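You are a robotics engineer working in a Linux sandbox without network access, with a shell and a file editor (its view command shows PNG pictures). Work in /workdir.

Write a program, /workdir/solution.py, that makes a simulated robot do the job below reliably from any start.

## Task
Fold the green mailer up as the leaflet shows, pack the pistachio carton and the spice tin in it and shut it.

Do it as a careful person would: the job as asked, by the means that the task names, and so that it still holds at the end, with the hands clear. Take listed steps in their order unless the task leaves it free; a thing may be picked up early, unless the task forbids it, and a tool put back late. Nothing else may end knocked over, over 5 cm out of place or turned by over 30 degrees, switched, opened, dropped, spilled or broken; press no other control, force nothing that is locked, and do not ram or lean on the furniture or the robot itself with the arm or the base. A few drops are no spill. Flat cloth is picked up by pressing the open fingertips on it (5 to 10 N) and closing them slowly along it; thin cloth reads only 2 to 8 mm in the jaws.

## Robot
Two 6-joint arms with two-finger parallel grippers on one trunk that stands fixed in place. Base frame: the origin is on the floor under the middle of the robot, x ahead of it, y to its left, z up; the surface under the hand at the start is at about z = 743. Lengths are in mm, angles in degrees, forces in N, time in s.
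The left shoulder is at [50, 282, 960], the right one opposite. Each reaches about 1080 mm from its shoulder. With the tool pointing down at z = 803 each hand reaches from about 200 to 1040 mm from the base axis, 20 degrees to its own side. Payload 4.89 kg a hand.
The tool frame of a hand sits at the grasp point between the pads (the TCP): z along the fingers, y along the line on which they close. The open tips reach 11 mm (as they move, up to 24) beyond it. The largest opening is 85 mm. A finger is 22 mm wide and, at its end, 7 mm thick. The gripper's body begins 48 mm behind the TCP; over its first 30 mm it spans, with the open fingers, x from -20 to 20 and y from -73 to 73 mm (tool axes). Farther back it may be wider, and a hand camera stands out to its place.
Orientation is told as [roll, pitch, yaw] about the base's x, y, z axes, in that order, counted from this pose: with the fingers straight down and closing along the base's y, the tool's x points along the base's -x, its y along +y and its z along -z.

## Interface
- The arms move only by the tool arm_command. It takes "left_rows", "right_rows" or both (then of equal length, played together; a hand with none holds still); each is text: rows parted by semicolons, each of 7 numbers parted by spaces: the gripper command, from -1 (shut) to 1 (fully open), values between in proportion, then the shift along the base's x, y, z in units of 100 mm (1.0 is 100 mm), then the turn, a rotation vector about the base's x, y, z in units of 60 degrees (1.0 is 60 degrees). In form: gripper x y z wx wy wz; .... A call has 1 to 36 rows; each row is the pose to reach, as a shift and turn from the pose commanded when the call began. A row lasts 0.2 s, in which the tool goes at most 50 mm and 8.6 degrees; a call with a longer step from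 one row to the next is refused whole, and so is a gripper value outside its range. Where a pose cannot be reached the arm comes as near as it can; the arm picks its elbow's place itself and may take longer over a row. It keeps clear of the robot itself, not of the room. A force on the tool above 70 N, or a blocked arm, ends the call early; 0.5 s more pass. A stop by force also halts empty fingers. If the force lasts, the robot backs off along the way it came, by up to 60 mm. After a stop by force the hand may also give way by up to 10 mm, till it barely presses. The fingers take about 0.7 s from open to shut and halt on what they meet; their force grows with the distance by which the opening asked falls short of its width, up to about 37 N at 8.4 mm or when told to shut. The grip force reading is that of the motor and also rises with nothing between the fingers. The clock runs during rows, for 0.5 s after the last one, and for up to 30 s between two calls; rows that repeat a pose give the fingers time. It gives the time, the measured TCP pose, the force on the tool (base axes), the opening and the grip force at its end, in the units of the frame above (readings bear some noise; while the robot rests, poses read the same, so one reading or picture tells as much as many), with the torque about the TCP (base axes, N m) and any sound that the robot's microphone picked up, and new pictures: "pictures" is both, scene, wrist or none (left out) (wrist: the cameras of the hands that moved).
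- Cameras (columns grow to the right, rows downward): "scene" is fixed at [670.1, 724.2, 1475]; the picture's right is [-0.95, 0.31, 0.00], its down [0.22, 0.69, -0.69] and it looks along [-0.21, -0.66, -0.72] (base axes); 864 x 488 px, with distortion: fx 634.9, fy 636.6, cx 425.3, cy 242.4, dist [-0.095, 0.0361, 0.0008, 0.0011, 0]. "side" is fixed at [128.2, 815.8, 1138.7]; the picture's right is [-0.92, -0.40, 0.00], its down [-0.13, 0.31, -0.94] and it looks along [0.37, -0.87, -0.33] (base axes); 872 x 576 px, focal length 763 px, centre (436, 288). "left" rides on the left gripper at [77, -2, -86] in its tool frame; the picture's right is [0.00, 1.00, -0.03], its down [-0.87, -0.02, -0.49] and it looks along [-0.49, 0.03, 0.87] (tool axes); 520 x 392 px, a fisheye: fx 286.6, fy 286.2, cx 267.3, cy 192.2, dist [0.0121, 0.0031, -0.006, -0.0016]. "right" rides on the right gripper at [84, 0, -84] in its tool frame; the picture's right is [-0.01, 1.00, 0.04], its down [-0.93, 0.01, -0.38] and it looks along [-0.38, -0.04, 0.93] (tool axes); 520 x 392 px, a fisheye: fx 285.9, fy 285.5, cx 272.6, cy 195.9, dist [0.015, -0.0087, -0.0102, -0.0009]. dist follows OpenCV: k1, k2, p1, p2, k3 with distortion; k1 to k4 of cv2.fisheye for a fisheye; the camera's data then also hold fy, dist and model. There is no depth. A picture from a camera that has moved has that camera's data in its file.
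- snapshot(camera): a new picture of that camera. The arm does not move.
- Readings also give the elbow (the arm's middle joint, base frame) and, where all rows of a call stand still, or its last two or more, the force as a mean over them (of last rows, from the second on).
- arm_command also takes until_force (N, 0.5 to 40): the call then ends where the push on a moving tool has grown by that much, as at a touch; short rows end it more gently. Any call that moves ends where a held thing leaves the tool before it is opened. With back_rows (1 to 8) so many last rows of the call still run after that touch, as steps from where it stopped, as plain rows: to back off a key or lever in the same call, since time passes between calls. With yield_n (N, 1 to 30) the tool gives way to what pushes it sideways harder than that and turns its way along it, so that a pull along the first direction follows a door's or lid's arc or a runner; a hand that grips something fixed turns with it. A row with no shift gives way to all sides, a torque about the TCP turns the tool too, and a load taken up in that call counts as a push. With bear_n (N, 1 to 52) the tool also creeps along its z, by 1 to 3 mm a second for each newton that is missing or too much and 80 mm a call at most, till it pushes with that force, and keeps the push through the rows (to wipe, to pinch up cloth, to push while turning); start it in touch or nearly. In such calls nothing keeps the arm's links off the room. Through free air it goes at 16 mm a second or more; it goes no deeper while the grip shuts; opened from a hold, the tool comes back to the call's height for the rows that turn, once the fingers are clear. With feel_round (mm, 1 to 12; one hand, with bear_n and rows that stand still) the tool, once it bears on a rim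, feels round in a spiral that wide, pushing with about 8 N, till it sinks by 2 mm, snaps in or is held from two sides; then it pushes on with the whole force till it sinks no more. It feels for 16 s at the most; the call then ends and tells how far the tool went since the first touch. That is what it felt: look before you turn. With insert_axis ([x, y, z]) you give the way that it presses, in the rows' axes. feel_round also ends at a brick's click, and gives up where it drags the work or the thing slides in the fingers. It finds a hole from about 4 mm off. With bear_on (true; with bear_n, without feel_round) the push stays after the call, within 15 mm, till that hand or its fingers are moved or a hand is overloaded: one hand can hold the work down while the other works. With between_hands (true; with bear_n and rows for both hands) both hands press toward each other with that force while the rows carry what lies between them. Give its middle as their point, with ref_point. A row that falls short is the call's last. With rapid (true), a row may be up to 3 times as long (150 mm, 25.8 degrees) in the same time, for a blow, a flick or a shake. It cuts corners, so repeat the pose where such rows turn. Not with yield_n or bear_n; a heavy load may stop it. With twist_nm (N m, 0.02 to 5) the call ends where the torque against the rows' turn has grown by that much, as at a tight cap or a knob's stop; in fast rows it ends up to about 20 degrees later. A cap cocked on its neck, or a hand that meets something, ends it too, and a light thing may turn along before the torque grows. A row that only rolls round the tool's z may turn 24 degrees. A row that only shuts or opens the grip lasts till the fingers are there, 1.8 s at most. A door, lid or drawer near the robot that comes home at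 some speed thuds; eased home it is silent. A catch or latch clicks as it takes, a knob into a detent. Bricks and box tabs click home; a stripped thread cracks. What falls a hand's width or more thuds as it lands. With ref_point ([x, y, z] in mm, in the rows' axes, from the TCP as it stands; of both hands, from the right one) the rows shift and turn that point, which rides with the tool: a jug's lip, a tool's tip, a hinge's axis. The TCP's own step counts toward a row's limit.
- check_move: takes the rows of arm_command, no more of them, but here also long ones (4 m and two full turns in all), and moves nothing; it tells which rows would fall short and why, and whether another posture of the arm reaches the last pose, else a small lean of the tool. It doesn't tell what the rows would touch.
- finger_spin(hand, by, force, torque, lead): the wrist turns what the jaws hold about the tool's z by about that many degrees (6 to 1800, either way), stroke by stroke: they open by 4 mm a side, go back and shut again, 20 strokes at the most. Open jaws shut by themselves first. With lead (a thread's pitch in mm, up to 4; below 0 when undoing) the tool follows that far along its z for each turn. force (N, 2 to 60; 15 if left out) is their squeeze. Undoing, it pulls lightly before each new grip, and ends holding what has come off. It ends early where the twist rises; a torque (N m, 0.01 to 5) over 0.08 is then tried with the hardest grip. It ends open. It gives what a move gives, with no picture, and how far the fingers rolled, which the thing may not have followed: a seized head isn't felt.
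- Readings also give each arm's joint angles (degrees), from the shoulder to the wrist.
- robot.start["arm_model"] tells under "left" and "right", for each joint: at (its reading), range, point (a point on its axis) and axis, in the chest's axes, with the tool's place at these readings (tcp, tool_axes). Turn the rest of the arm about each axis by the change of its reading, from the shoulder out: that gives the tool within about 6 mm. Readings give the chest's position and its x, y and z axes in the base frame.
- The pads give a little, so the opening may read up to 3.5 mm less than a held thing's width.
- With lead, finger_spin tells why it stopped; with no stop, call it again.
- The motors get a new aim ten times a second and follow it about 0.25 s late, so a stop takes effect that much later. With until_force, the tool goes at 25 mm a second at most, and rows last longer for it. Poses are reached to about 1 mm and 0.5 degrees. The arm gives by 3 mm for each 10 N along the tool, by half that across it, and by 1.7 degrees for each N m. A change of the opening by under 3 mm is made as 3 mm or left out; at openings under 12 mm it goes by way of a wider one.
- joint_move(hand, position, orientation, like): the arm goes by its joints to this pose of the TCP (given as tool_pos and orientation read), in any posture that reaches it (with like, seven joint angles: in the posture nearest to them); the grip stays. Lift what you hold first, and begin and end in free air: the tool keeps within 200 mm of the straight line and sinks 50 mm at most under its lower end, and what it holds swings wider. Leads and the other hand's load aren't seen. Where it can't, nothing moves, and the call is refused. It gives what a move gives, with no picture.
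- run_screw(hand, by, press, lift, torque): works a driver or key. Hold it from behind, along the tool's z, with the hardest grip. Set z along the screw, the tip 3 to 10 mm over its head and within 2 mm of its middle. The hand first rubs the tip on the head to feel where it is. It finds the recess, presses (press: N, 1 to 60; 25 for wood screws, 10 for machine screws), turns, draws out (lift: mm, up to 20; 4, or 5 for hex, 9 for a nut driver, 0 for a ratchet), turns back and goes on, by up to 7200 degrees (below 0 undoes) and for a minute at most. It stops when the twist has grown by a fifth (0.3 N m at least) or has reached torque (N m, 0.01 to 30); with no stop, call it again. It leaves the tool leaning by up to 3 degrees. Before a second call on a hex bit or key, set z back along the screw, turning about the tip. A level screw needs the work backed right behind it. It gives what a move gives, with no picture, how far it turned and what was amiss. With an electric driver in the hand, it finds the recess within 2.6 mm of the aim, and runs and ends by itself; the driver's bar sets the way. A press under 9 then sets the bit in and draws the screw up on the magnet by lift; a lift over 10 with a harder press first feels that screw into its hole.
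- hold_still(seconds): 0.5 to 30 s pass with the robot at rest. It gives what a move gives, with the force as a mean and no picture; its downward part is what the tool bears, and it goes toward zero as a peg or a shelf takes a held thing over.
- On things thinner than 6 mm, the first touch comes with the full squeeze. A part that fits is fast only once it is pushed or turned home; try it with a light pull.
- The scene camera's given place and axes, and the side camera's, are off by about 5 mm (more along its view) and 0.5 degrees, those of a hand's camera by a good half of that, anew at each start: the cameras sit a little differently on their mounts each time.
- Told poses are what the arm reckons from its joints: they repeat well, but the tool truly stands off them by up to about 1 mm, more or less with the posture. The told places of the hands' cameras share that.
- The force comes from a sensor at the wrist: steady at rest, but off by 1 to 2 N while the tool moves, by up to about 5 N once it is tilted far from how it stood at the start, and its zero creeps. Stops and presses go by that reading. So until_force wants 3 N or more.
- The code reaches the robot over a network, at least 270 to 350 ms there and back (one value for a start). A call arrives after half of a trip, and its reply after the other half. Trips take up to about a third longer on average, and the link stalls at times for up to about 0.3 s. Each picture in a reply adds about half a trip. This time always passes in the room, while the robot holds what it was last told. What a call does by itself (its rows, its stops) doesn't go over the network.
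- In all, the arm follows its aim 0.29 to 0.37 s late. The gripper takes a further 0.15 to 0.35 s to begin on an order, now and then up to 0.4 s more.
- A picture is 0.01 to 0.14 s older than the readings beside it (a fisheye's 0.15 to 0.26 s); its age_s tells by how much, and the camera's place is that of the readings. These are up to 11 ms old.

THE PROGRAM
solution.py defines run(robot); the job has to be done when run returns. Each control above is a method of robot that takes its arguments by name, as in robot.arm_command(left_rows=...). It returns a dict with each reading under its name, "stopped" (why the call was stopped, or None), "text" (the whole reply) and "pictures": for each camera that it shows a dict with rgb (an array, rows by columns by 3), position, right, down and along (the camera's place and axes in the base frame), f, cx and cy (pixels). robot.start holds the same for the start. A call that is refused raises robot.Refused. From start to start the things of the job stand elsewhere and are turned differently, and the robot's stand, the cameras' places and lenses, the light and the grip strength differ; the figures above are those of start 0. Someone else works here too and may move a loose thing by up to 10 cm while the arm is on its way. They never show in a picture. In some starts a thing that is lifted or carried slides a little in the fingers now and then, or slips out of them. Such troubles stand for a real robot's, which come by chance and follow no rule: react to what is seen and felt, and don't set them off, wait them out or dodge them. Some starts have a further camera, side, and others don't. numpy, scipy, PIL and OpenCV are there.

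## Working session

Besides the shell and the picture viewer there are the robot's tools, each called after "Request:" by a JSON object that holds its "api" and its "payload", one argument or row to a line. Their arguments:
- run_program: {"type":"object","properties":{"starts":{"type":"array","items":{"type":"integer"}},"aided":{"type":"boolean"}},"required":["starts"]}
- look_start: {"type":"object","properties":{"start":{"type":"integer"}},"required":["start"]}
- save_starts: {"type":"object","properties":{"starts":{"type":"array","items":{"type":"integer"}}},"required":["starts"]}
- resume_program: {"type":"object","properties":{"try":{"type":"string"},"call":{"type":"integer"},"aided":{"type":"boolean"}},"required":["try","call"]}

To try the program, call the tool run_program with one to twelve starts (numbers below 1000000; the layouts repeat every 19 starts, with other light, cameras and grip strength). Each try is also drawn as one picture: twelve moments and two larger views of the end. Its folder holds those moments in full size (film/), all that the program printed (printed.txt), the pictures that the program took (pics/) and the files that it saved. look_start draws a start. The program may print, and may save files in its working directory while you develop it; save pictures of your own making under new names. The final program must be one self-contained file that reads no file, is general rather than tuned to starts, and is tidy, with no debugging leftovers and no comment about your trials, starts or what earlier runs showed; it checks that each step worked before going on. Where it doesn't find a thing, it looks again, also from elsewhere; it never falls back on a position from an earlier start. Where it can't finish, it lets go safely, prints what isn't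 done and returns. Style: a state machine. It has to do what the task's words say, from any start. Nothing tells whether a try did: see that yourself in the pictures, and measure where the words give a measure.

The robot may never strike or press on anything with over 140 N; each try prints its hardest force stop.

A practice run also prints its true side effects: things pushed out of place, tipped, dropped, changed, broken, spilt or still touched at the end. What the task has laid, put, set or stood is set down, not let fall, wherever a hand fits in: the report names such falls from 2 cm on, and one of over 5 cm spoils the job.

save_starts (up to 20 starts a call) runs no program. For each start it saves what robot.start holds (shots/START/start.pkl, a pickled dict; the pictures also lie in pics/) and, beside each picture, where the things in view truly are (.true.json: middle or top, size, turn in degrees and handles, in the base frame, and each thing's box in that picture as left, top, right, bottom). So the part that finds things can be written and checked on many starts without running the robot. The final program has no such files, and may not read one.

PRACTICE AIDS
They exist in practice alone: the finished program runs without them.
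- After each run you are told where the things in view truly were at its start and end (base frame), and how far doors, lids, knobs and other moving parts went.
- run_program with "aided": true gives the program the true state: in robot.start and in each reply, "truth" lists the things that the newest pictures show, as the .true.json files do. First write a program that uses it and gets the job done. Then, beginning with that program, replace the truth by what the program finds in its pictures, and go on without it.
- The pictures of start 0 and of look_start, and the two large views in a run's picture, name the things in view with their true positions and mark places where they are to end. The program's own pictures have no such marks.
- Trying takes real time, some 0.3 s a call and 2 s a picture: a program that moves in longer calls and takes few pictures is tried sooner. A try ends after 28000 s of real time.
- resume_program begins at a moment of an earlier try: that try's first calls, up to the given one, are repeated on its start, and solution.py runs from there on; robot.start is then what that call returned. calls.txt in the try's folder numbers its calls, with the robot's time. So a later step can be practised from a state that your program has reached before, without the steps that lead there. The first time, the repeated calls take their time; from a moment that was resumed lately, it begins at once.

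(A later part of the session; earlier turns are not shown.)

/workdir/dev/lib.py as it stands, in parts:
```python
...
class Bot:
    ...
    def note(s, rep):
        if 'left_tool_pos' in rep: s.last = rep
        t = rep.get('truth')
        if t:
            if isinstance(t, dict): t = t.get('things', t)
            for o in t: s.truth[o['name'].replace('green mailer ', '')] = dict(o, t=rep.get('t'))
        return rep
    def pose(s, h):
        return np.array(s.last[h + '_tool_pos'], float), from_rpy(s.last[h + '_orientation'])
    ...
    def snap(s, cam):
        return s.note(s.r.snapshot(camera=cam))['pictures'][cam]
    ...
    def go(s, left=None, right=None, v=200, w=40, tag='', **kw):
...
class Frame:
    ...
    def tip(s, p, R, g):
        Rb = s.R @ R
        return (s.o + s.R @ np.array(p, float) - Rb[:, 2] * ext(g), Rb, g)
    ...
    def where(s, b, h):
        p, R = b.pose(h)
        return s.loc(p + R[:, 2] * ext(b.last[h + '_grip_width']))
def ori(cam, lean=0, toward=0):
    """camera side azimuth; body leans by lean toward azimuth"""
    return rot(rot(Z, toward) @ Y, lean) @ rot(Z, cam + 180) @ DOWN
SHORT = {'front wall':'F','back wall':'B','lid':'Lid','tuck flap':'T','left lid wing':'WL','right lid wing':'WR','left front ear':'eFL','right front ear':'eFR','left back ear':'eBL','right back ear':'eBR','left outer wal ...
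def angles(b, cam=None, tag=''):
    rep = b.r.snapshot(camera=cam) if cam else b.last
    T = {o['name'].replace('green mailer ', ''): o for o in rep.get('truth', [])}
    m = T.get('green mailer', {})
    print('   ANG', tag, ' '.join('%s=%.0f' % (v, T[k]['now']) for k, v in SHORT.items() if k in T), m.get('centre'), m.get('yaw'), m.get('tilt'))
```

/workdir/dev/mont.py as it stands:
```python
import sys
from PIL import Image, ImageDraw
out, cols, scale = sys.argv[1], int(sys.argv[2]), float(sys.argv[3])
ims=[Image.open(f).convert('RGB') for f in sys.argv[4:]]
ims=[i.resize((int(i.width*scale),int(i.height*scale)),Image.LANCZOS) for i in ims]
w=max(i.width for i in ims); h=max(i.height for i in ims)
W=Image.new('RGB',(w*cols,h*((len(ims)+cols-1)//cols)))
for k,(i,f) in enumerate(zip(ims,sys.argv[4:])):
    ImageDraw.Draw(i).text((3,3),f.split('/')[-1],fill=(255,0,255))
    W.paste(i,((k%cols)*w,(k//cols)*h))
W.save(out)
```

Request:
{"api": "run_program", "payload": {
  "starts": [1],
  "aided": true
}}

```text
start 1: the program ran to its end; ended at 34 s after 23 calls; force stops 0; side effects: mailer is still touched; picture: runs/004_start1/film.png
truly, at the start (base frame, mm): green mailer middle [484.0, 28.0, 751.0], turned -85.0 degrees; pistachio carton middle [472.0, 373.0, 759.0], turned 35.0 degrees; green mailer inside top [488.0, 28.0, 753.0], turned -85.0 degrees; spice tin middle [543.0, -266.0, 758.0], turned -43.0 degrees; green mailer right inner wall middle [499.0, -163.0, 751.0], turned to 0.0 degrees (shut 90.0, open 0.0); green mailer right wall top middle [496.0, -130.0, 751.0], turned to 0.0 degrees (shut 90.0, open 0.0); green mailer right outer wall middle [494.0, -96.0, 751.0], turned to -0.0 degrees (shut 90.0, open 0.0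); green mailer right back ear middle [578.0, -80.0, 751.0], turned to 0.0 degrees (shut 90.0, open 0.0); green mailer left lid wing middle [648.0, 145.0, 751.0], turned to 0.0 degrees (shut 90.0, open 0.0); mailer leaflet middle [883.0, 101.0, 882.0], turned -78.0 degrees; green mailer right front ear middle [408.0, -94.0, 751.0], turned to -0.0 degrees (shut 90.0, open 0.0); green mailer left back ear middle [560.0, 149.0, 751.0], turned to 0.0 degrees (shut 90.0, open 0.0); green mailer right lid wing middle [665.0, -63.0, 751.0], turned to 0.0 degrees (shut 90.0, open 0.0); green mailer left inner wall middle [469.0, 218.0, 751.0], turned to 0.0 degrees (shut 90.0, open 0.0); green mailer back wall middle [571.0, 35.0, 751.0], turned to -0.0 degrees (shut 90.0, open 0.0); green mailer left wall top middle [471.0, 185.0, 751.0], turned to 0.0 degrees (shut 90.0, open 0.0)
truly, at the end (base frame, mm): green mailer middle [484.0, 28.0, 751.0], turned -85.0 degrees; pistachio carton middle [472.0, 373.0, 759.0], turned 35.0 degrees; green mailer inside top [488.0, 28.0, 753.0], turned -85.0 degrees; spice tin middle [543.0, -266.0, 758.0], turned -43.0 degrees; green mailer left outer wall middle [474.0, 151.0, 751.0], turned to 0.0 degrees (shut 90.0, open 0.0); green mailer right inner wall middle [499.0, -163.0, 751.0], turned to 0.0 degrees (shut 90.0, open 0.0); green mailer right wall top middle [496.0, -130.0, 751.0], turned to -0.0 degrees (shut 90.0, open 0.0); green mailer left wall top middle [471.0, 185.0, 751.0], turned to 0.0 degrees (shut 90.0, open 0.0); green mailer left back ear middle [560.0, 149.0, 751.0], turned to 0.0 degrees (shut 90.0, open 0.0); green mailer left front ear middle [389.0, 135.0, 751.0], turned to -0.0 degrees (shut 90.0, open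 0.0); green mailer front wall middle [397.0, 21.0, 751.0], turned to 0.0 degrees (shut 90.0, open 0.0); green mailer back wall middle [571.0, 35.0, 751.0], turned to -0.0 degrees (shut 90.0, open 0.0); green mailer right outer wall middle [494.0, -96.0, 751.0], turned to 0.0 degrees (shut 90.0, open 0.0); green mailer left inner wall middle [469.0, 218.0, 751.0], turned to 0.0 degrees (shut 90.0, open 0.0); green mailer right back ear middle [578.0, -80.0, 751.0], turned to -0.0 degrees (shut 90.0, open 0.0); green mailer right front ear middle [408.0, -94.0, 751.0], turned to -0.0 degrees (shut 90.0, open 0.0)
truly, parts that move: green mailer right inner wall turns from 90 (shut) to 0 (open) degrees: 0 at the start, 0 to 0 on the way, 0 at the end; green mailer right wall top turns from 90 (shut) to 0 (open) degrees: 0 at the start, 0 to 0 on the way, -0 at the end; green mailer right outer wall turns from 90 (shut) to 0 (open) degrees: -0 at the start, -0 to -0 on the way, 0 at the end; green mailer right back ear turns from 90 (shut) to 0 (open) degrees: 0 at the start, 0 to 0 on the way, -0 at the end; green mailer left lid wing turns from 90 (shut) to 0 (open) degrees: 0 at the start, 0 to 0 on the way, 0 at the end; green mailer right front ear turns from 90 (shut) to 0 (open) degrees: -0 at the start, -0 to -0 on the way, -0 at the end; green mailer left back ear turns from 90 (shut) to 0 (open) degrees: 0 at the start, 0 to 0 on the way, 0 at the end; green mailer right lid wing turns from 90 (shut) to 0 (open) degrees: 0 at the start, 0 to 0 on the way, 0 at the end
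l got
  22.7 edge         r p=[ 502.4 -196.   776.1] err=[0. 0. 0.] rerr=0.0 F=[0.2, 0.5, 3.8] T=[-0.01, 0.09, -0.03] w=0.0 gf=28.0 q=[ 11  23   0 124 148  90   7]
[2.24455322e+02 1.62091624e-01 1.88325613e+00]
  22.7 both         l p=[478.7  88.  776.4] err=[ 0.1 -0.2  3.2] rerr=0.1 F=[0.6, -1.4, 3.6] T=[0.08, 0.09, -0.01] w=0.0 gf=29.9 q=[ 13  27   0 129 164  66  19]
  22.7 both         r p=[ 502.4 -196.   776.1] err=[0. 0. 0.] rerr=0.0 F=[0.2, 0.5, 3.8] T=[-0.01, 0.09, -0.03] w=0.0 gf=28.0 q=[ 11  23   0 124 148  90   7]
   ANG  F=0 B=-0 eFL=0 eFR=-0 eBL=0 eBR=-0 oL=0 tL=-0 iL=-0 oR=0 tR=-0 iR=-0 [484.0, 28.0, 751.0] -85.0 0
  24.3 a2           r p=[ 502.5 -195.9  777.4] err=[ 0.4 -1.  -1.7] rerr=0.1 F=[0.6, 0.4, 0.1] T=[-0.04, 0.1, -0.01] w=0.0 gf=27.8 q=[ 11  23   0 124 147  90   7]
   ANG  F=0 B=-0 eFL=0 eFR=-0 eBL=0 eBR=-0 oL=0 tL=-0 iL=-0 oR=0 tR=-0 iR=0 [484.0, 28.0, 751.0] -85.0 0
   ANG  F=0 B=-0 eFL=0 eFR=-0 eBL=0 eBR=-0 oL=0 tL=-0 iL=-0 oR=0 tR=-0 iR=0 [484.0, 28.0, 751.0] -85.0 0
  26.1 a5           r p=[ 502.  -195.5  784.4] err=[-0.1 -0.9 -1.1] rerr=0.1 F=[0.0, 0.1, 0.0] T=[0.0, 0.02, -0.01] w=0.0 gf=27.3 q=[ 11  22   0 124 146  90   7]
   ANG  F=0 B=-0 eFL=0 eFR=-0 eBL=0 eBR=-0 oL=0 tL=-0 iL=-0 oR=0 tR=-0 iR=0 [484.0, 28.0, 751.0] -85.0 0
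   ANG  F=0 B=-0 eFL=0 eFR=-0 eBL=0 eBR=-0 oL=0 tL=-0 iL=-0 oR=0 tR=-0 iR=0 [484.0, 28.0, 751.0] -85.0 0
  28.0 a10          r p=[ 502.  -194.1  794.8] err=[ 0.  -0.9 -1.4] rerr=0.1 F=[0.0, 0.3, -0.1] T=[-0.03, 0.01, -0.03] w=0.0 gf=27.9 q=[ 11  21   0 124 144  90   7]
   ANG  F=0 B=-0 eFL=0 eFR=-0 eBL=0 eBR=-0 oL=0 tL=-0 iL=0 oR=0 tR=-0 iR=0 [484.0, 28.0, 751.0] -85.0 0
   ANG  F=0 B=-0 eFL=0 eFR=-0 eBL=0 eBR=-0 oL=0 tL=-0 iL=0 oR=0 tR=-0 iR=0 [484.0, 28.0, 751.0] -85.0 0
  30.2 a20          r p=[ 501.5 -188.1  815.6] err=[-0.  -0.5 -1.4] rerr=0.1 F=[0.2, 0.1, -0.4] T=[-0.01, 0.04, -0.02] w=0.0 gf=27.2 q=[ 12  18   0 123 141  90   8]
   ANG  F=0 B=-0 eFL=-0 eFR=-0 eBL=0 eBR=-0 oL=0 tL=0 iL=0 oR=0 tR=-0 iR=0 [484.0, 28.0, 751.0] -85.0 0
   ANG  F=0 B=-0 eFL=-0 eFR=-0 eBL=0 eBR=-0 oL=0 tL=0 iL=0 oR=0 tR=-0 iR=0 [484.0, 28.0, 751.0] -85.0 0
  32.4 a30          r p=[ 500.6 -179.8  835.2] err=[-0.2 -1.2 -1.2] rerr=0.1 F=[0.2, -0.1, -0.2] T=[0.03, 0.02, -0.01] w=0.0 gf=27.8 q=[ 13  16   0 121 138  90   8]
   ANG  F=0 B=-0 eFL=-0 eFR=-0 eBL=0 eBR=-0 oL=0 tL=0 iL=0 oR=0 tR=-0 iR=0 [484.0, 28.0, 751.0] -85.0 0
   ANG  F=0 B=-0 eFL=-0 eFR=-0 eBL=0 eBR=-0 oL=0 tL=0 iL=0 oR=0 tR=-0 iR=0 [484.0, 28.0, 751.0] -85.0 0
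```

```bash
cd /workdir && head -48 runs/004_start1/printed.txt | cut -c1-220
```

```text
   4.2 pre          l p=[478.6  88.  785.8] err=[-0.5  0.3 -0.1] rerr=0.1 F=[0.7, -0.7, 0.4] T=[0.11, 0.1, 0.0] w=0.0 gf=30.4 q=[ 13  25   0 129 162  66  19]
   4.2 pre          r p=[ 503.3 -206.4  784. ] err=[ 0.2  0.1 -0.2] rerr=0.2 F=[0.3, 0.8, 0.1] T=[-0.1, 0.05, 0.0] w=0.0 gf=27.9 q=[ 10  22   0 125 147  90   5]
  STOP touch stopped in row 13 (right hand): the force on the tool changed by as much as was asked; the commanded pose now lies on the row's line, as far along as the tool got
   7.5 touch        r p=[ 503.1 -206.5  773.8] err=[0. 0. 0.] rerr=0.0 F=[0.0, 0.4, 0.7] T=[-0.04, 0.01, 0.0] w=0.0 gf=28.1 q=[ 10  23   0 125 148  90   5]
t: 7.5
left_tool_pos: [478.6, 88.1, 786.1]
left_orientation: [-25.0, -0.1, 4.7]
left_wrist_force: [0.6, -0.8, 0.4]
left_ft_torque: [0.13, 0.09, -0.01]
left_grip_width: 0.0
left_gripper_force: 29.6
left_joint angles: [12.7, 25.2, 0.0, 129.0, 162.3, 66.3, 19.1]
left_elbow: [235.0, 373.0, 1345.1]
right_tool_pos: [503.1, -206.5, 773.8]
right_orientation: [-0.1, 0.1, 4.6]
right_wrist_force: [0.0, 0.4, 0.7]
right_ft_torque: [-0.04, 0.01, 0.0]
right_grip_width: 0.0
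right_gripper_force: 28.1
right_joint angles: [9.9, 23.4, 0.0, 125.0, 148.3, 90.1, 5.3]
right_elbow: [224.7, -384.1, 1350.0]
right joints allow a turn about the tool's z of: [170.0, -180.0]
chest position: [-0.1, -0.1, 959.9]
chest axes: [[1.0, 0.0, 0.0], [0.0, 1.0, 0.0], [0.0, 0.0, 1.0]]
stopped in row 13 (right hand): the force on the tool changed by as much as was asked; the commanded pose now lies on the row's line, as far along as the tool got
[ 2.35019776e+02  8.52891508e-03 -4.16706987e-01]
   8.7 stay         r p=[ 503.2 -206.5  773.8] err=[0.1 0.  0. ] rerr=0.0 F=[0.2, 0.6, 0.4] T=[-0.06, 0.03, 0.01] w=0.0 gf=27.4 q=[ 10  23   0 125 148  90   5]
[ 2.35027883e+02  1.08199766e-01 -4.16706987e-01]
  STOP touch stopped in row 18 (left hand): the force on the tool changed by as much as was asked; the commanded pose now lies on the row's line, as far along as the tool got
  13.1 touch        l p=[478.6  88.2 776.2] err=[0. 0. 0.] rerr=0.0 F=[0.5, -1.4, 3.4] T=[0.08, 0.11, 0.0] w=0.0 gf=30.2 q=[ 12  27   0 129 164  66  19]
[-50.35124541  -0.43032144   4.32416058]
  14.2 stay         l p=[478.6  88.1 776.1] err=[ 0.  -0.1 -0.1] rerr=0.1 F=[0.2, -1.5, 3.7] T=[0.08, 0.09, 0.01] w=0.0 gf=30.3 q=[ 13  27   0 129 164  66  19]
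[-50.28980432  -0.40021803   4.2061645 ]
  15.4 press        l p=[478.8  88.4 775.5] err=[0.2 0.2 2.3] rerr=0.2 F=[-1.4, -1.0, 11.2] T=[0.01, 0.1, 0.03] w=0.0 gf=30.1 q=[ 13  27   0 129 164  66  19]
[-50.61076435  -0.25301325   3.58800165]
  16.5 z-1          r p=[ 503.  -206.5  773.8] err=[-0.1  0.   1. ] rerr=0.1 F=[0.3, 0.6, 2.4] T=[-0.05, -0.01, 0.01] w=0.0 gf=27.9 q=[ 10  23   0 125 148  90   5]
[ 2.35011669e+02 -9.11419361e-02 -4.16706987e-01]
  17.7 z0           r p=[ 502.8 -206.6  773.8] err=[-0.3 -0.1 -0. ] rerr=0.1 F=[0.1, 0.5, 0.6] T=[-0.06, 0.02, 0.0] w=0.0 gf=27.9 q=[ 10  23   0 125 148  90   5]
[235.09512618  -0.29859051  -0.41670699]
  18.8 z1           r p=[ 502.7 -206.6  775. ] err=[-0.4 -0.1  0.2] rerr=0.1 F=[0.2, 0.5, 0.4] T=[-0.04, 0.02, -0.01] w=0.0 gf=27.9 q=[ 10  23   0 125 148  90   5]
[235.08701931  -0.39826136   0.78329301]
  STOP edge stopped in row 16 (right hand): the force on the tool changed by as much as was asked; the commanded pose now lies on the row's line, as far along as the tool got
  22.7 edge         r p=[ 502.4 -196.   776.1] err=[0. 0. 0.] rerr=0.0 F=[0.2, 0.5, 3.8] T=[-0.01, 0.09, -0.03] w=0.0 gf=28.0 q=[ 11  23   0 124 148  90   7]
[2.24455322e+02 1.62091624e-01 1.88325613e+00]
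  22.7 both         l p=[478.7  88.  776.4] err=[ 0.1 -0.2  3.2] rerr=0.1 F=[0.6, -1.4, 3.6] T=[0.08, 0.09, -0.01] w=0.0 gf=29.9 q=[ 13  27   0 129 164  66  19]
  22.7 both         r p=[ 502.4 -196.   776.1] err=[0. 0. 0.] rerr=0.0 F=[0.2, 0.5, 3.8] T=[-0.01, 0.09, -0.03] w=0.0 gf=28.0 q=[ 11  23   0 124 148  90   7]
   ANG  F=0 B=-0 eFL=0 eFR=-0 eBL=0 eBR=-0 oL=0 tL=-0 iL=-0 oR=0 tR=-0 iR=-0 [484.0, 28.0, 751.0] -85.0 0
  24.3 a2           r p=[ 502.5 -195.9  777.4] err=[ 0.4 -1.  -1.7] rerr=0.1 F=[0.6, 0.4, 0.1] T=[-0.04, 0.1, -0.01] w=0.0 gf=27.8 q=[ 11  23   0 124 147  90   7]
```

```bash
cd /workdir && cat >> dev/lib.py <<'EOF'
def camtool(b,h):
    pic=b.snap(h); p,R=b.pose(h)
    return R.T@(pic['position']-p), R.T@np.c_[pic['right'],pic['down'],pic['along']]
EOF
cat > dev/t2.py <<'EOF'
def run(robot):
    b=Bot(robot)
    M=Frame([484,27.7,750],-85.35)
    RL=ori(-90,25,180)
    b.go(left=M.tip([-50,0,120],RL,0),right=M.tip([235,0,120],ori(-90),0))
    b.go(left=M.tip([-50,0,14],RL,0))
    b.go(left=M.tip([-50,0,-2],RL,0),v=20)
    for RR,half in ((ori(-90),7),(ori(0),11)):
        b.go(right=M.tip([240,0,60],RR,0))
        b.go(right=M.tip([240,0,10],RR,0))
        b.go(right=M.tip([240,0,-2],RR,0),v=20,tag='table'); z0=M.where(b,'right')[2]; print(z0)
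        for x in (226,224,223,222,221,220,219,218):
            b.go(right=M.tip([x+half,0,z0],RR,0),v=20); F=M.R.T@b.last['right_wrist_force']; print(x,(M.where(b,'right')-[half,0,z0]).round(1),F.round(1))
            if F[0]>6: break
        r=x-93.2
        for a in (1,2,4,10,20,30):
            b.go(right=M.tip([93.2+half+r*np.cos(np.radians(a)),0,z0+r*np.sin(np.radians(a))],RR,0),v=30); F=M.R.T@b.last['right_wrist_force']; print(a,(M.where(b,'right')-[half,0,z0]).round(1),F.round(1)); angles(b)
        angles(b,'side')
        b.go(right=M.tip([240,0,70],RR,0)); angles(b,'side')
    C=camtool(b,'left')
    b.go(left=M.tip([-50,0,120],RL,0))
    R=ori(0,62,180)
    R=M.R@ori(180,60,180)
    b.go(left=(M.o+M.R@[40,0,150]-R@C[0],R,85),right=M.tip([200,0,120],ori(-90),0),tag='look'); b.snap('left')
    for g in (0,30,85):
        b.go(right=[M.tip([200,0,120],ori(0),g)]*6,tag='look'); b.snap('left')
    b.snap('side')
    print('.'*1500)
EOF
cat dev/lib.py dev/t2.py > solution.py
```

```text
(no output)
```

Request:
{"api": "run_program", "payload": {
  "starts": [1],
  "aided": true
}}

```text
start 1: the program ran to its end; ended at 74 s after 54 calls; force stops 0; side effects: none; picture: runs/005_start1/film.png
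truly, at the start (base frame, mm): green mailer middle [484.0, 28.0, 751.0], turned -85.0 degrees; pistachio carton middle [472.0, 373.0, 759.0], turned 35.0 degrees; green mailer inside top [488.0, 28.0, 753.0], turned -85.0 degrees; spice tin middle [543.0, -266.0, 758.0], turned -43.0 degrees; green mailer right inner wall middle [499.0, -163.0, 751.0], turned to 0.0 degrees (shut 90.0, open 0.0); green mailer right wall top middle [496.0, -130.0, 751.0], turned to 0.0 degrees (shut 90.0, open 0.0); green mailer right outer wall middle [494.0, -96.0, 751.0], turned to -0.0 degrees (shut 90.0, open 0.0); green mailer right back ear middle [578.0, -80.0, 751.0], turned to 0.0 degrees (shut 90.0, open 0.0); green mailer left lid wing middle [648.0, 145.0, 751.0], turned to 0.0 degrees (shut 90.0, open 0.0); mailer leaflet middle [883.0, 101.0, 882.0], turned -78.0 degrees; green mailer right front ear middle [408.0, -94.0, 751.0], turned to -0.0 degrees (shut 90.0, open 0.0); green mailer left back ear middle [560.0, 149.0, 751.0], turned to 0.0 degrees (shut 90.0, open 0.0); green mailer right lid wing middle [665.0, -63.0, 751.0], turned to 0.0 degrees (shut 90.0, open 0.0); green mailer left inner wall middle [469.0, 218.0, 751.0], turned to 0.0 degrees (shut 90.0, open 0.0); green mailer back wall middle [571.0, 35.0, 751.0], turned to -0.0 degrees (shut 90.0, open 0.0); green mailer left wall top middle [471.0, 185.0, 751.0], turned to 0.0 degrees (shut 90.0, open 0.0)
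truly, at the end (base frame, mm): green mailer middle [484.0, 29.0, 751.0], turned -85.0 degrees; pistachio carton middle [472.0, 373.0, 759.0], turned 35.0 degrees; green mailer inside top [488.0, 29.0, 753.0], turned -85.0 degrees; spice tin middle [543.0, -266.0, 758.0], turned -43.0 degrees; green mailer right inner wall middle [499.0, -162.0, 751.0], turned to 0.4 degrees (shut 90.0, open 0.0); green mailer right wall top middle [496.0, -129.0, 751.0], turned to 0.2 degrees (shut 90.0, open 0.0); green mailer right outer wall middle [494.0, -95.0, 751.0], turned to 0.0 degrees (shut 90.0, open 0.0); green mailer right front ear middle [408.0, -93.0, 751.0], turned to 0.0 degrees (shut 90.0, open 0.0); green mailer right back ear middle [579.0, -79.0, 751.0], turned to 0.0 degrees (shut 90.0, open 0.0); green mailer right lid wing middle [665.0, -62.0, 751.0], turned to 0.0 degrees (shut 90.0, open 0.0); green mailer front wall middle [398.0, 22.0, 751.0], turned to 0.0 degrees (shut 90.0, open 0.0); green mailer back wall middle [571.0, 35.0, 751.0], turned to -0.0 degrees (shut 90.0, open 0.0); green mailer lid middle [656.0, 42.0, 751.0], turned to 0.0 degrees (shut 90.0, open 0.0); green mailer left outer wall middle [474.0, 152.0, 751.0], turned to 0.0 degrees (shut 90.0, open 0.0); green mailer left front ear middle [390.0, 136.0, 751.0], turned to 0.0 degrees (shut 90.0, open 0.0); green mailer left back ear middle [560.0, 150.0, 751.0], turned to 0.0 degrees (shut 90.0, open 0.0)
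truly, parts that move: green mailer right inner wall turns from 90 (shut) to 0 (open) degrees: 0 at the start, 0 to 4.8 on the way, 0.4 at the end; green mailer right wall top turns from 90 (shut) to 0 (open) degrees: 0 at the start, -0.1 to 5.2 on the way, 0.2 at the end; green mailer right outer wall turns from 90 (shut) to 0 (open) degrees: -0 at the start, -0 to 6 on the way, 0 at the end; green mailer right back ear turns from 90 (shut) to 0 (open) degrees: 0 at the start, 0 to 0 on the way, 0 at the end; green mailer left lid wing turns from 90 (shut) to 0 (open) degrees: 0 at the start, 0 to 0 on the way, 0 at the end; green mailer right front ear turns from 90 (shut) to 0 (open) degrees: -0 at the start, -0 to -0 on the way, 0 at the end; green mailer left back ear turns from 90 (shut) to 0 (open) degrees: 0 at the start, 0 to 0 on the way, 0 at the end; green mailer right lid wing turns from 90 (shut) to 0 (open) degrees: 0 at the start, 0 to 0 on the way, 0 at the end
R=0 eBL=0 eBR=0 oL=0 tL=-0 iL=-0 oR=-0 tR=0 iR=0 [484.0, 28.0, 751.0] -85.0 0
   ANG  F=0 B=0 eFL=0 eFR=0 eBL=0 eBR=0 oL=0 tL=-0 iL=-0 oR=-0 tR=0 iR=0 [484.0, 28.0, 751.0] -85.0 0
  62.6 look         l p=[ 493.  -125.9  925.8] err=[-0.4  0.3 -0.2] rerr=0.2 F=[-0.5, -1.1, 0.5] T=[0.15, -0.01, 0.14] w=85.1 gf=0.0 q=[ 24  33   0 115 188  41 -42]
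  62.6 look         r p=[ 499.5 -171.5  894. ] err=[-0.7  0.1 -0.2] rerr=0.2 F=[0.2, 0.2, -0.1] T=[0.0, 0.04, -0.02] w=0.0 gf=27.4 q=[ 14  11   0 118 128  90  10]
  67.3 look         r p=[ 499.5 -171.5  893.9] err=[-0.7  0.1 -0.3] rerr=0.2 F=[0.3, 0.3, -0.3] T=[-0.02, 0.04, -0.01] w=0.0 gf=28.1 q=[ 14  11   0 118 128  90 -80]
  70.5 look         r p=[ 499.5 -171.5  894. ] err=[-0.7  0.1  0.3] rerr=0.2 F=[0.2, 0.2, 0.3] T=[-0.02, 0.03, -0.01] w=30.0 gf=0.2 q=[ 14  11   0 118 128  90 -80]
  73.2 look         r p=[ 499.9 -171.4  881. ] err=[-0.3  0.2 -0.2] rerr=0.2 F=[-0.1, 0.6, 1.4] T=[-0.09, 0.0, 0.0] w=85.1 gf=0.1 q=[ 14  12   0 118 130  90 -80]
............................................................................................................................................................................................................................................................................................................................................................................................................................................................................................................................................................................................................................................................................................................................................................................................................................................................................................................................................................................................................................................................................................................................................................................................................................................................................................................................................................................................................................................................................................................................................................
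```

```bash
cd /workdir && d=$(ls -d runs/*|tail -1); cut -c1-160 $d/printed.txt; python3 dev/mont.py v/a.png 2 1.8 $(ls $d/pics/*left.png | tail -4)
```

```text
  10.2 table        r p=[ 503.4 -211.3  773.6] err=[-0.1  0.2  1.4] rerr=0.1 F=[-1.9, -0.1, 4.9] T=[-0.03, 0.01, -0.01] w=0.0 gf=27.5 q=[  9  23   0 125 148  90
-0.6167069868415638
226 [2.259e+02 2.000e-01 4.000e-01] [0.1 0.2 0.4]
224 [ 2.241e+02 -2.000e-01  6.000e-01] [-0.4  0.3 -0.1]
223 [ 2.227e+02 -5.000e-01 -1.000e-01] [-0.2  0.3  0.2]
222 [222.3  -0.    0.6] [-0.1  0.1  0.1]
221 [2.209e+02 1.000e-01 4.000e-01] [ 0.3 -0.1  0.1]
220 [220.   -0.6   0.4] [-0.1  0.3 -0.2]
219 [ 2.192e+02 -4.000e-01  2.000e-01] [1.3 1.1 0.1]
218 [ 2.188e+02 -5.000e-01  2.000e-01] [ 3.6 -0.2  0.1]
1 [219.1  -0.8   2. ] [3.9 0.9 0. ]
   ANG  F=0 B=0 eFL=0 eFR=0 eBL=0 eBR=0 oL=0 tL=-0 iL=-0 oR=1 tR=0 iR=0 [484.0, 28.0, 751.0] -85.0 0
2 [219.   -0.3   3.8] [ 1.9 -0.7 -0.3]
   ANG  F=0 B=0 eFL=0 eFR=0 eBL=0 eBR=0 oL=0 tL=-0 iL=-0 oR=1 tR=0 iR=0 [484.0, 28.0, 751.0] -85.0 0
4 [218.6  -0.7   8.2] [ 3.  -0.3  0. ]
   ANG  F=0 B=0 eFL=0 eFR=0 eBL=0 eBR=0 oL=0 tL=-0 iL=-0 oR=2 tR=2 iR=2 [484.0, 28.0, 751.0] -85.0 0
10 [216.4  -0.5  22. ] [ 2.   0.2 -0.2]
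   ANG  F=0 B=0 eFL=0 eFR=0 eBL=0 eBR=0 oL=0 tL=-0 iL=-0 oR=6 tR=4 iR=4 [484.0, 28.0, 751.0] -85.0 0
20 [210.1  -0.3  42.7] [-0.3  0.1 -0.2]
   ANG  F=0 B=-0 eFL=0 eFR=0 eBL=0 eBR=0 oL=0 tL=-0 iL=-0 oR=0 tR=-0 iR=0 [484.0, 28.0, 751.0] -85.0 0
30 [ 2.013e+02 -2.000e-01  6.240e+01] [-0.3 -0.4 -0.4]
   ANG  F=0 B=-0 eFL=0 eFR=0 eBL=0 eBR=0 oL=0 tL=-0 iL=-0 oR=0 tR=-0 iR=0 [484.0, 28.0, 751.0] -85.0 0
   ANG  F=0 B=-0 eFL=0 eFR=0 eBL=0 eBR=0 oL=0 tL=-0 iL=-0 oR=0 tR=-0 iR=0 [484.0, 28.0, 751.0] -85.0 0
   ANG  F=0 B=0 eFL=0 eFR=0 eBL=0 eBR=0 oL=0 tL=-0 iL=-0 oR=0 tR=-0 iR=0 [484.0, 28.0, 751.0] -85.0 0
  36.7 table        r p=[ 502.8 -211.2  773.7] err=[-0.7  0.3  1.5] rerr=0.2 F=[-1.1, -0.3, 3.8] T=[0.01, 0.01, -0.01] w=0.0 gf=27.7 q=[  9  23   0 126 149  90 
-0.5167438710424221
226 [ 2.259e+02 -1.000e-01 -1.000e-01] [-0.1 -0.3  0. ]
224 [ 2.239e+02 -4.000e-01  2.000e-01] [ 0.   0.  -0.2]
223 [223.2   0.3   0.5] [ 0.3 -0.1  0.1]
222 [222.3  -0.6   0.3] [ 0.5 -0.2  0.6]
221 [ 2.209e+02 -2.000e-01  2.000e-01] [ 0.4 -0.2  0.5]
220 [ 2.2e+02 -1.0e-01 -1.0e-01] [0.8 0.4 0.6]
219 [ 2.2e+02 -2.0e-01  0.0e+00] [ 4.2 -0.4  0.8]
218 [ 2.199e+02 -3.000e-01  1.000e-01] [6.7 0.7 0.4]
1 [220.   -0.6   2.3] [6.8 0.9 0.1]
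   ANG  F=0 B=0 eFL=0 eFR=0 eBL=0 eBR=0 oL=0 tL=-0 iL=-0 oR=1 tR=-0 iR=0 [484.0, 28.0, 751.0] -85.0 0
2 [219.7  -0.3   4.5] [ 6.6  1.3 -0.2]
   ANG  F=0 B=0 eFL=0 eFR=0 eBL=0 eBR=0 oL=0 tL=-0 iL=-0 oR=2 tR=0 iR=0 [484.0, 28.0, 751.0] -85.0 0
4 [219.7  -0.5   8.9] [ 5.8  0.  -0.3]
   ANG  F=0 B=0 eFL=0 eFR=0 eBL=0 eBR=0 oL=0 tL=-0 iL=-0 oR=2 tR=2 iR=2 [484.0, 28.0, 751.0] -85.0 0
10 [ 2.173e+02 -1.000e-01  2.160e+01] [ 4.2 -0.5  0.4]
   ANG  F=0 B=0 eFL=0 eFR=0 eBL=0 eBR=0 oL=0 tL=-0 iL=-0 oR=4 tR=5 iR=5 [484.0, 28.0, 751.0] -85.0 0
20 [ 2.107e+02 -2.000e-01  4.260e+01] [-0.5  0.  -0.1]
   ANG  F=0 B=0 eFL=0 eFR=0 eBL=0 eBR=0 oL=0 tL=-0 iL=-0 oR=-0 tR=0 iR=0 [484.0, 28.0, 751.0] -85.0 0
30 [ 2.011e+02 -2.000e-01  6.190e+01] [-0.7  0.2 -0.2]
   ANG  F=0 B=0 eFL=0 eFR=0 eBL=0 eBR=0 oL=0 tL=-0 iL=-0 oR=-0 tR=0 iR=0 [484.0, 28.0, 751.0] -85.0 0
   ANG  F=0 B=0 eFL=0 eFR=0 eBL=0 eBR=0 oL=0 tL=-0 iL=-0 oR=-0 tR=0 iR=0 [484.0, 28.0, 751.0] -85.0 0
   ANG  F=0 B=0 eFL=0 eFR=0 eBL=0 eBR=0 oL=0 tL=-0 iL=-0 oR=-0 tR=0 iR=0 [484.0, 28.0, 751.0] -85.0 0
  62.6 look         l p=[ 493.  -125.9  925.8] err=[-0.4  0.3 -0.2] rerr=0.2 F=[-0.5, -1.1, 0.5] T=[0.15, -0.01, 0.14] w=85.1 gf=0.0 q=[ 24  33   0 115 188  41 
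  62.6 look         r p=[ 499.5 -171.5  894. ] err=[-0.7  0.1 -0.2] rerr=0.2 F=[0.2, 0.2, -0.1] T=[0.0, 0.04, -0.02] w=0.0 gf=27.4 q=[ 14  11   0 118 128  90  1
  67.3 look         r p=[ 499.5 -171.5  893.9] err=[-0.7  0.1 -0.3] rerr=0.2 F=[0.3, 0.3, -0.3] T=[-0.02, 0.04, -0.01] w=0.0 gf=28.1 q=[ 14  11   0 118 128  90 
  70.5 look         r p=[ 499.5 -171.5  894. ] err=[-0.7  0.1  0.3] rerr=0.2 F=[0.2, 0.2, 0.3] T=[-0.02, 0.03, -0.01] w=30.0 gf=0.2 q=[ 14  11   0 118 128  90 -
  73.2 look         r p=[ 499.9 -171.4  881. ] err=[-0.3  0.2 -0.2] rerr=0.2 F=[-0.1, 0.6, 1.4] T=[-0.09, 0.0, 0.0] w=85.1 gf=0.1 q=[ 14  12   0 118 130  90 -80
................................................................................................................................................................
```

View /workdir/v/a.png

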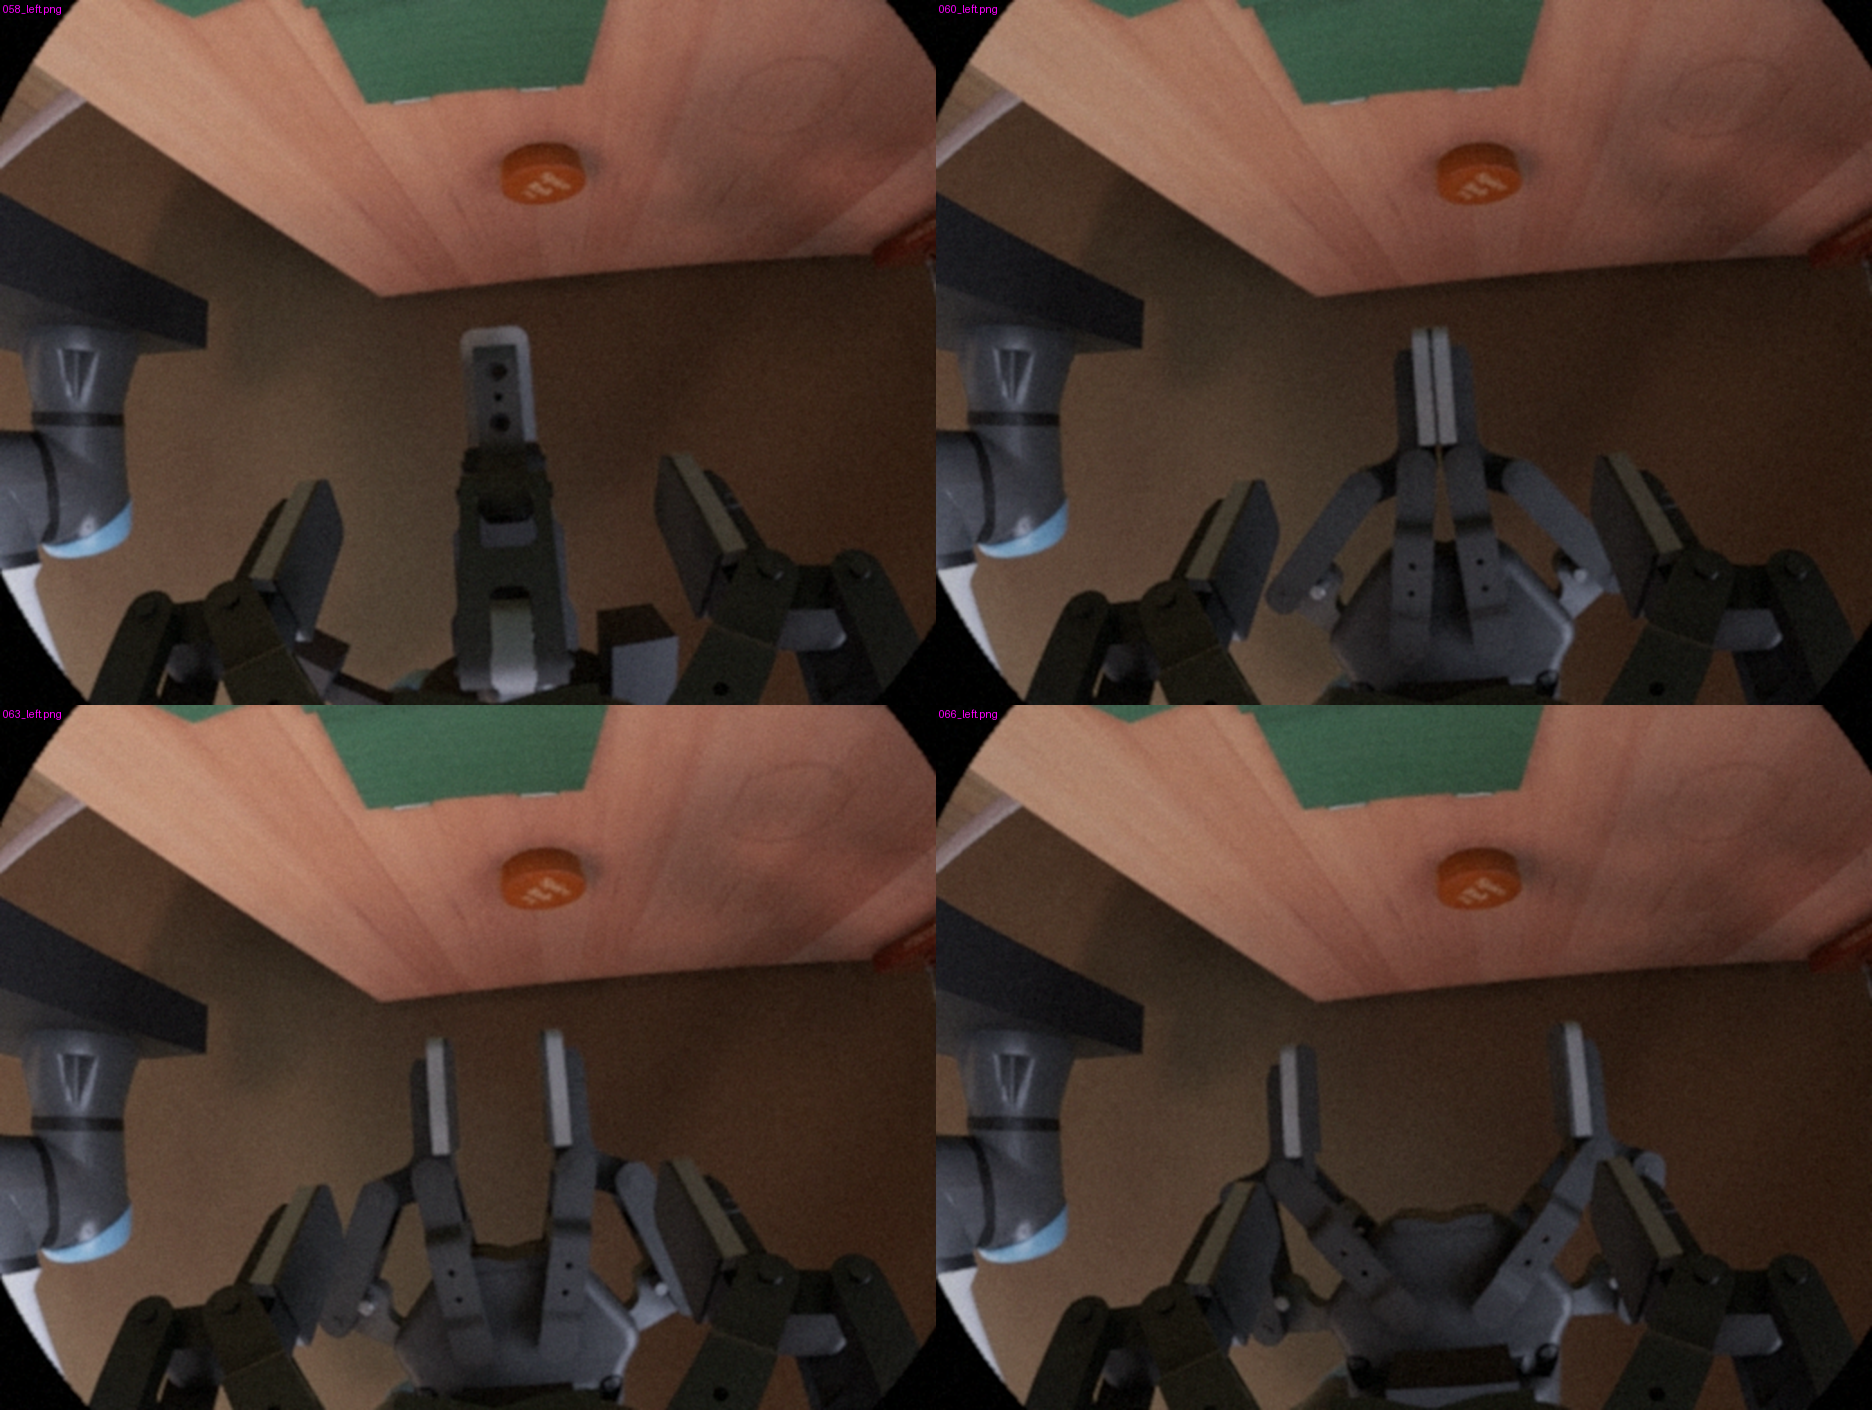

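```bash
cd /workdir && cat >> dev/lib.py <<'EOF'
def ang(b,*names):
    T = {SHORT.get(o['name'].replace('green mailer ', '')): o.get('now') for o in b.last.get('truth', [])}
    return ' '.join('%s=%s' % (n, T.get(n)) for n in names)
def cs(a): return np.cos(np.radians(a)), np.sin(np.radians(a))
EOF
cat > dev/t2.py <<'EOF'
def run(robot):
    b=Bot(robot)
    M=Frame([484,27.7,749.5],-85.35)
    RL=ori(-90,30,170)
    def P(u,z,lean):
        R=ori(-90,lean,-90)
        return M.tip(np.array([45,-56.5-u,z])+R[:,0]*10.5,R,0)
    def A(a,s,lean):
        c,n=cs(a); return P(s*c+1.5*n,1.5+s*n-1.5*c,lean)
    def rep(tag):
        print(tag,b.last['t'],ang(b,'F','eFL','eFR'),(M.R.T@b.last['right_wrist_force']).round(1))
    b.go(left=M.tip([-60,35,120],RL,0),right=P(70,120,0))
    b.go(left=M.tip([-60,35,14],RL,0),right=P(70,10,0))
    b.go(left=M.tip([-60,35,-1],RL,0),right=P(66,-.3,0),v=20,tag='down')
    angles(b,'side')
    b.go(right=A(0,57.5,0),v=15); rep('edge')
    for a in (5,10,15,20,25,30):
        b.go(right=A(a,57.5,a),v=30); rep('lift%d'%a)
    for u in (45,40,30,20):
        b.go(right=P(u,30,30),v=30); rep('in%d'%u)
    b.go(right=P(40,12,45),v=60); rep('rel')
    for a in (75,90,105,120,135,150,160):
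        b.go(right=[A(k,35,30) for k in range(60,a,15)]+[A(a,35,30 if a<140 else 10)]*3,v=60); rep('push%d'%a)
        b.go(right=[A(k,35,30) for k in list(range(60,a,15))[::-1]]+[P(45,15,40)],v=60); rep('   rel')
        b.note(robot.hold_still(seconds=10)); rep('   +10s')
    b.note(robot.hold_still(seconds=30)); rep('   +30s')
    print('.'*1500)
EOF
cat dev/lib.py dev/t2.py > solution.py
```

```text
(no output)
```

Request:
{"api": "run_program", "payload": {
  "starts": [1],
  "aided": true
}}

```text
start 1: the program ran to its end; ended at 165 s after 38 calls; force stops 0; side effects: mailer is still touched; picture: runs/006_start1/film.png
truly, at the start (base frame, mm): green mailer middle [484.0, 28.0, 751.0], turned -85.0 degrees; pistachio carton middle [472.0, 373.0, 759.0], turned 35.0 degrees; green mailer inside top [488.0, 28.0, 753.0], turned -85.0 degrees; spice tin middle [543.0, -266.0, 758.0], turned -43.0 degrees; green mailer right inner wall middle [499.0, -163.0, 751.0], turned to 0.0 degrees (shut 90.0, open 0.0); green mailer right wall top middle [496.0, -130.0, 751.0], turned to 0.0 degrees (shut 90.0, open 0.0); green mailer right outer wall middle [494.0, -96.0, 751.0], turned to -0.0 degrees (shut 90.0, open 0.0); green mailer right back ear middle [578.0, -80.0, 751.0], turned to 0.0 degrees (shut 90.0, open 0.0); green mailer left lid wing middle [648.0, 145.0, 751.0], turned to 0.0 degrees (shut 90.0, open 0.0); mailer leaflet middle [883.0, 101.0, 882.0], turned -78.0 degrees; green mailer right front ear middle [408.0, -94.0, 751.0], turned to -0.0 degrees (shut 90.0, open 0.0); green mailer left back ear middle [560.0, 149.0, 751.0], turned to 0.0 degrees (shut 90.0, open 0.0); green mailer right lid wing middle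 [665.0, -63.0, 751.0], turned to 0.0 degrees (shut 90.0, open 0.0); green mailer left inner wall middle [469.0, 218.0, 751.0], turned to 0.0 degrees (shut 90.0, open 0.0); green mailer back wall middle [571.0, 35.0, 751.0], turned to -0.0 degrees (shut 90.0, open 0.0); green mailer left wall top middle [471.0, 185.0, 751.0], turned to 0.0 degrees (shut 90.0, open 0.0)
truly, at the end (base frame, mm): green mailer middle [487.0, 27.0, 751.0], turned -84.0 degrees; pistachio carton middle [472.0, 373.0, 759.0], turned 35.0 degrees; green mailer inside top [491.0, 27.0, 753.0], turned -84.0 degrees; spice tin middle [543.0, -266.0, 758.0], turned -43.0 degrees; green mailer front wall middle [400.0, 18.0, 751.0], turned to -0.0 degrees (shut 90.0, open 0.0); green mailer left outer wall middle [475.0, 150.0, 751.0], turned to 0.0 degrees (shut 90.0, open 0.0); green mailer left back ear middle [561.0, 150.0, 751.0], turned to 0.0 degrees (shut 90.0, open 0.0); green mailer right front ear middle [413.0, -96.0, 751.0], turned to 0.0 degrees (shut 90.0, open 0.0); green mailer back wall middle [574.0, 35.0, 751.0], turned to 0.0 degrees (shut 90.0, open 0.0); green mailer left wall top middle [471.0, 184.0, 751.0], turned to -0.0 degrees (shut 90.0, open 0.0); green mailer left inner wall middle [468.0, 217.0, 751.0], turned to 0.0 degrees (shut 90.0, open 0.0); green mailer left front ear middle [390.0, 133.0, 751.0], turned to 0.0 degrees (shut 90.0, open 0.0); green mailer left lid wing middle [649.0, 148.0, 751.0], turned to 0.0 degrees (shut 90.0, open 0.0); green mailer right outer wall middle [499.0, -97.0, 751.0], turned to -0.0 degrees (shut 90.0, open 0.0); green mailer lid middle [658.0, 44.0, 751.0], turned to -0.0 degrees (shut 90.0, open 0.0); green mailer right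 wall top middle [502.0, -130.0, 751.0], turned to 0.0 degrees (shut 90.0, open 0.0)
truly, parts that move: green mailer right inner wall turns from 90 (shut) to 0 (open) degrees: 0 at the start, 0 to 0 on the way, 0 at the end; green mailer right wall top turns from 90 (shut) to 0 (open) degrees: 0 at the start, 0 to 0 on the way, 0 at the end; green mailer right outer wall turns from 90 (shut) to 0 (open) degrees: -0 at the start, -0 to -0 on the way, -0 at the end; green mailer right back ear turns from 90 (shut) to 0 (open) degrees: 0 at the start, 0 to 0 on the way, 0 at the end; green mailer left lid wing turns from 90 (shut) to 0 (open) degrees: 0 at the start, 0 to 0 on the way, 0 at the end; green mailer right front ear turns from 90 (shut) to 0 (open) degrees: -0 at the start, -0 to -0 on the way, 0 at the end; green mailer left back ear turns from 90 (shut) to 0 (open) degrees: 0 at the start, 0 to 0 on the way, 0 at the end; green mailer right lid wing turns from 90 (shut) to 0 (open) degrees: 0 at the start, 0 to 0 on the way, 0 at the end
8.4 F=-0.0 eFL=0.0 eFR=0.0 [ 0.2 -0.3 -0.5]
   rel 40.4 F=-0.0 eFL=0.0 eFR=0.0 [ 0.4  0.3 -0.6]
   +10s 51.2 F=-0.0 eFL=0.0 eFR=0.0 [ 0.3  0.4 -0.7]
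push105 53.8 F=-0.0 eFL=0.0 eFR=0.0 [ 0.5 -0.4 -0.6]
   rel 55.9 F=-0.0 eFL=0.0 eFR=0.0 [ 0.3  0.7 -0.5]
   +10s 66.7 F=-0.0 eFL=0.0 eFR=0.0 [ 0.3  1.1 -0.7]
push120 69.5 F=-0.0 eFL=0.0 eFR=0.0 [ 0.5 -0.4 -0.8]
   rel 71.8 F=-0.0 eFL=0.0 eFR=0.0 [ 0.4  0.5 -0.2]
   +10s 82.6 F=-0.0 eFL=0.0 eFR=0.0 [ 0.4  0.8 -0.5]
push135 85.6 F=-0.0 eFL=0.0 eFR=0.0 [ 0.3 -0.6 -0.5]
   rel 88.1 F=-0.0 eFL=0.0 eFR=0.0 [ 0.7  0.1 -0.1]
   +10s 98.9 F=-0.0 eFL=0.0 eFR=0.0 [ 0.9 -0.1 -0.8]
push150 102.5 F=-0.0 eFL=0.0 eFR=0.0 [-0.5 -0.5 -0.3]
   rel 105.7 F=-0.0 eFL=0.0 eFR=0.0 [-0.  -0.1 -0.8]
   +10s 116.5 F=-0.0 eFL=0.0 eFR=0.0 [-0.1  0.3 -0.9]
push160 120.2 F=-0.0 eFL=0.0 eFR=0.0 [-0.3 -0.5  0.1]
   rel 123.5 F=-0.0 eFL=0.0 eFR=0.0 [ 0.3 -0.  -0.5]
   +10s 134.3 F=-0.0 eFL=0.0 eFR=0.0 [ 0.5  0.2 -0.4]
   +30s 165.1 F=-0.0 eFL=0.0 eFR=0.0 [ 0.5 -0.  -0.5]
............................................................................................................................................................................................................................................................................................................................................................................................................................................................................................................................................................................................................................................................................................................................................................................................................................................................................................................................................................................................................................................................................................................................................................................................................................................................................................................................................................................................................................................................................................................................................................
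```

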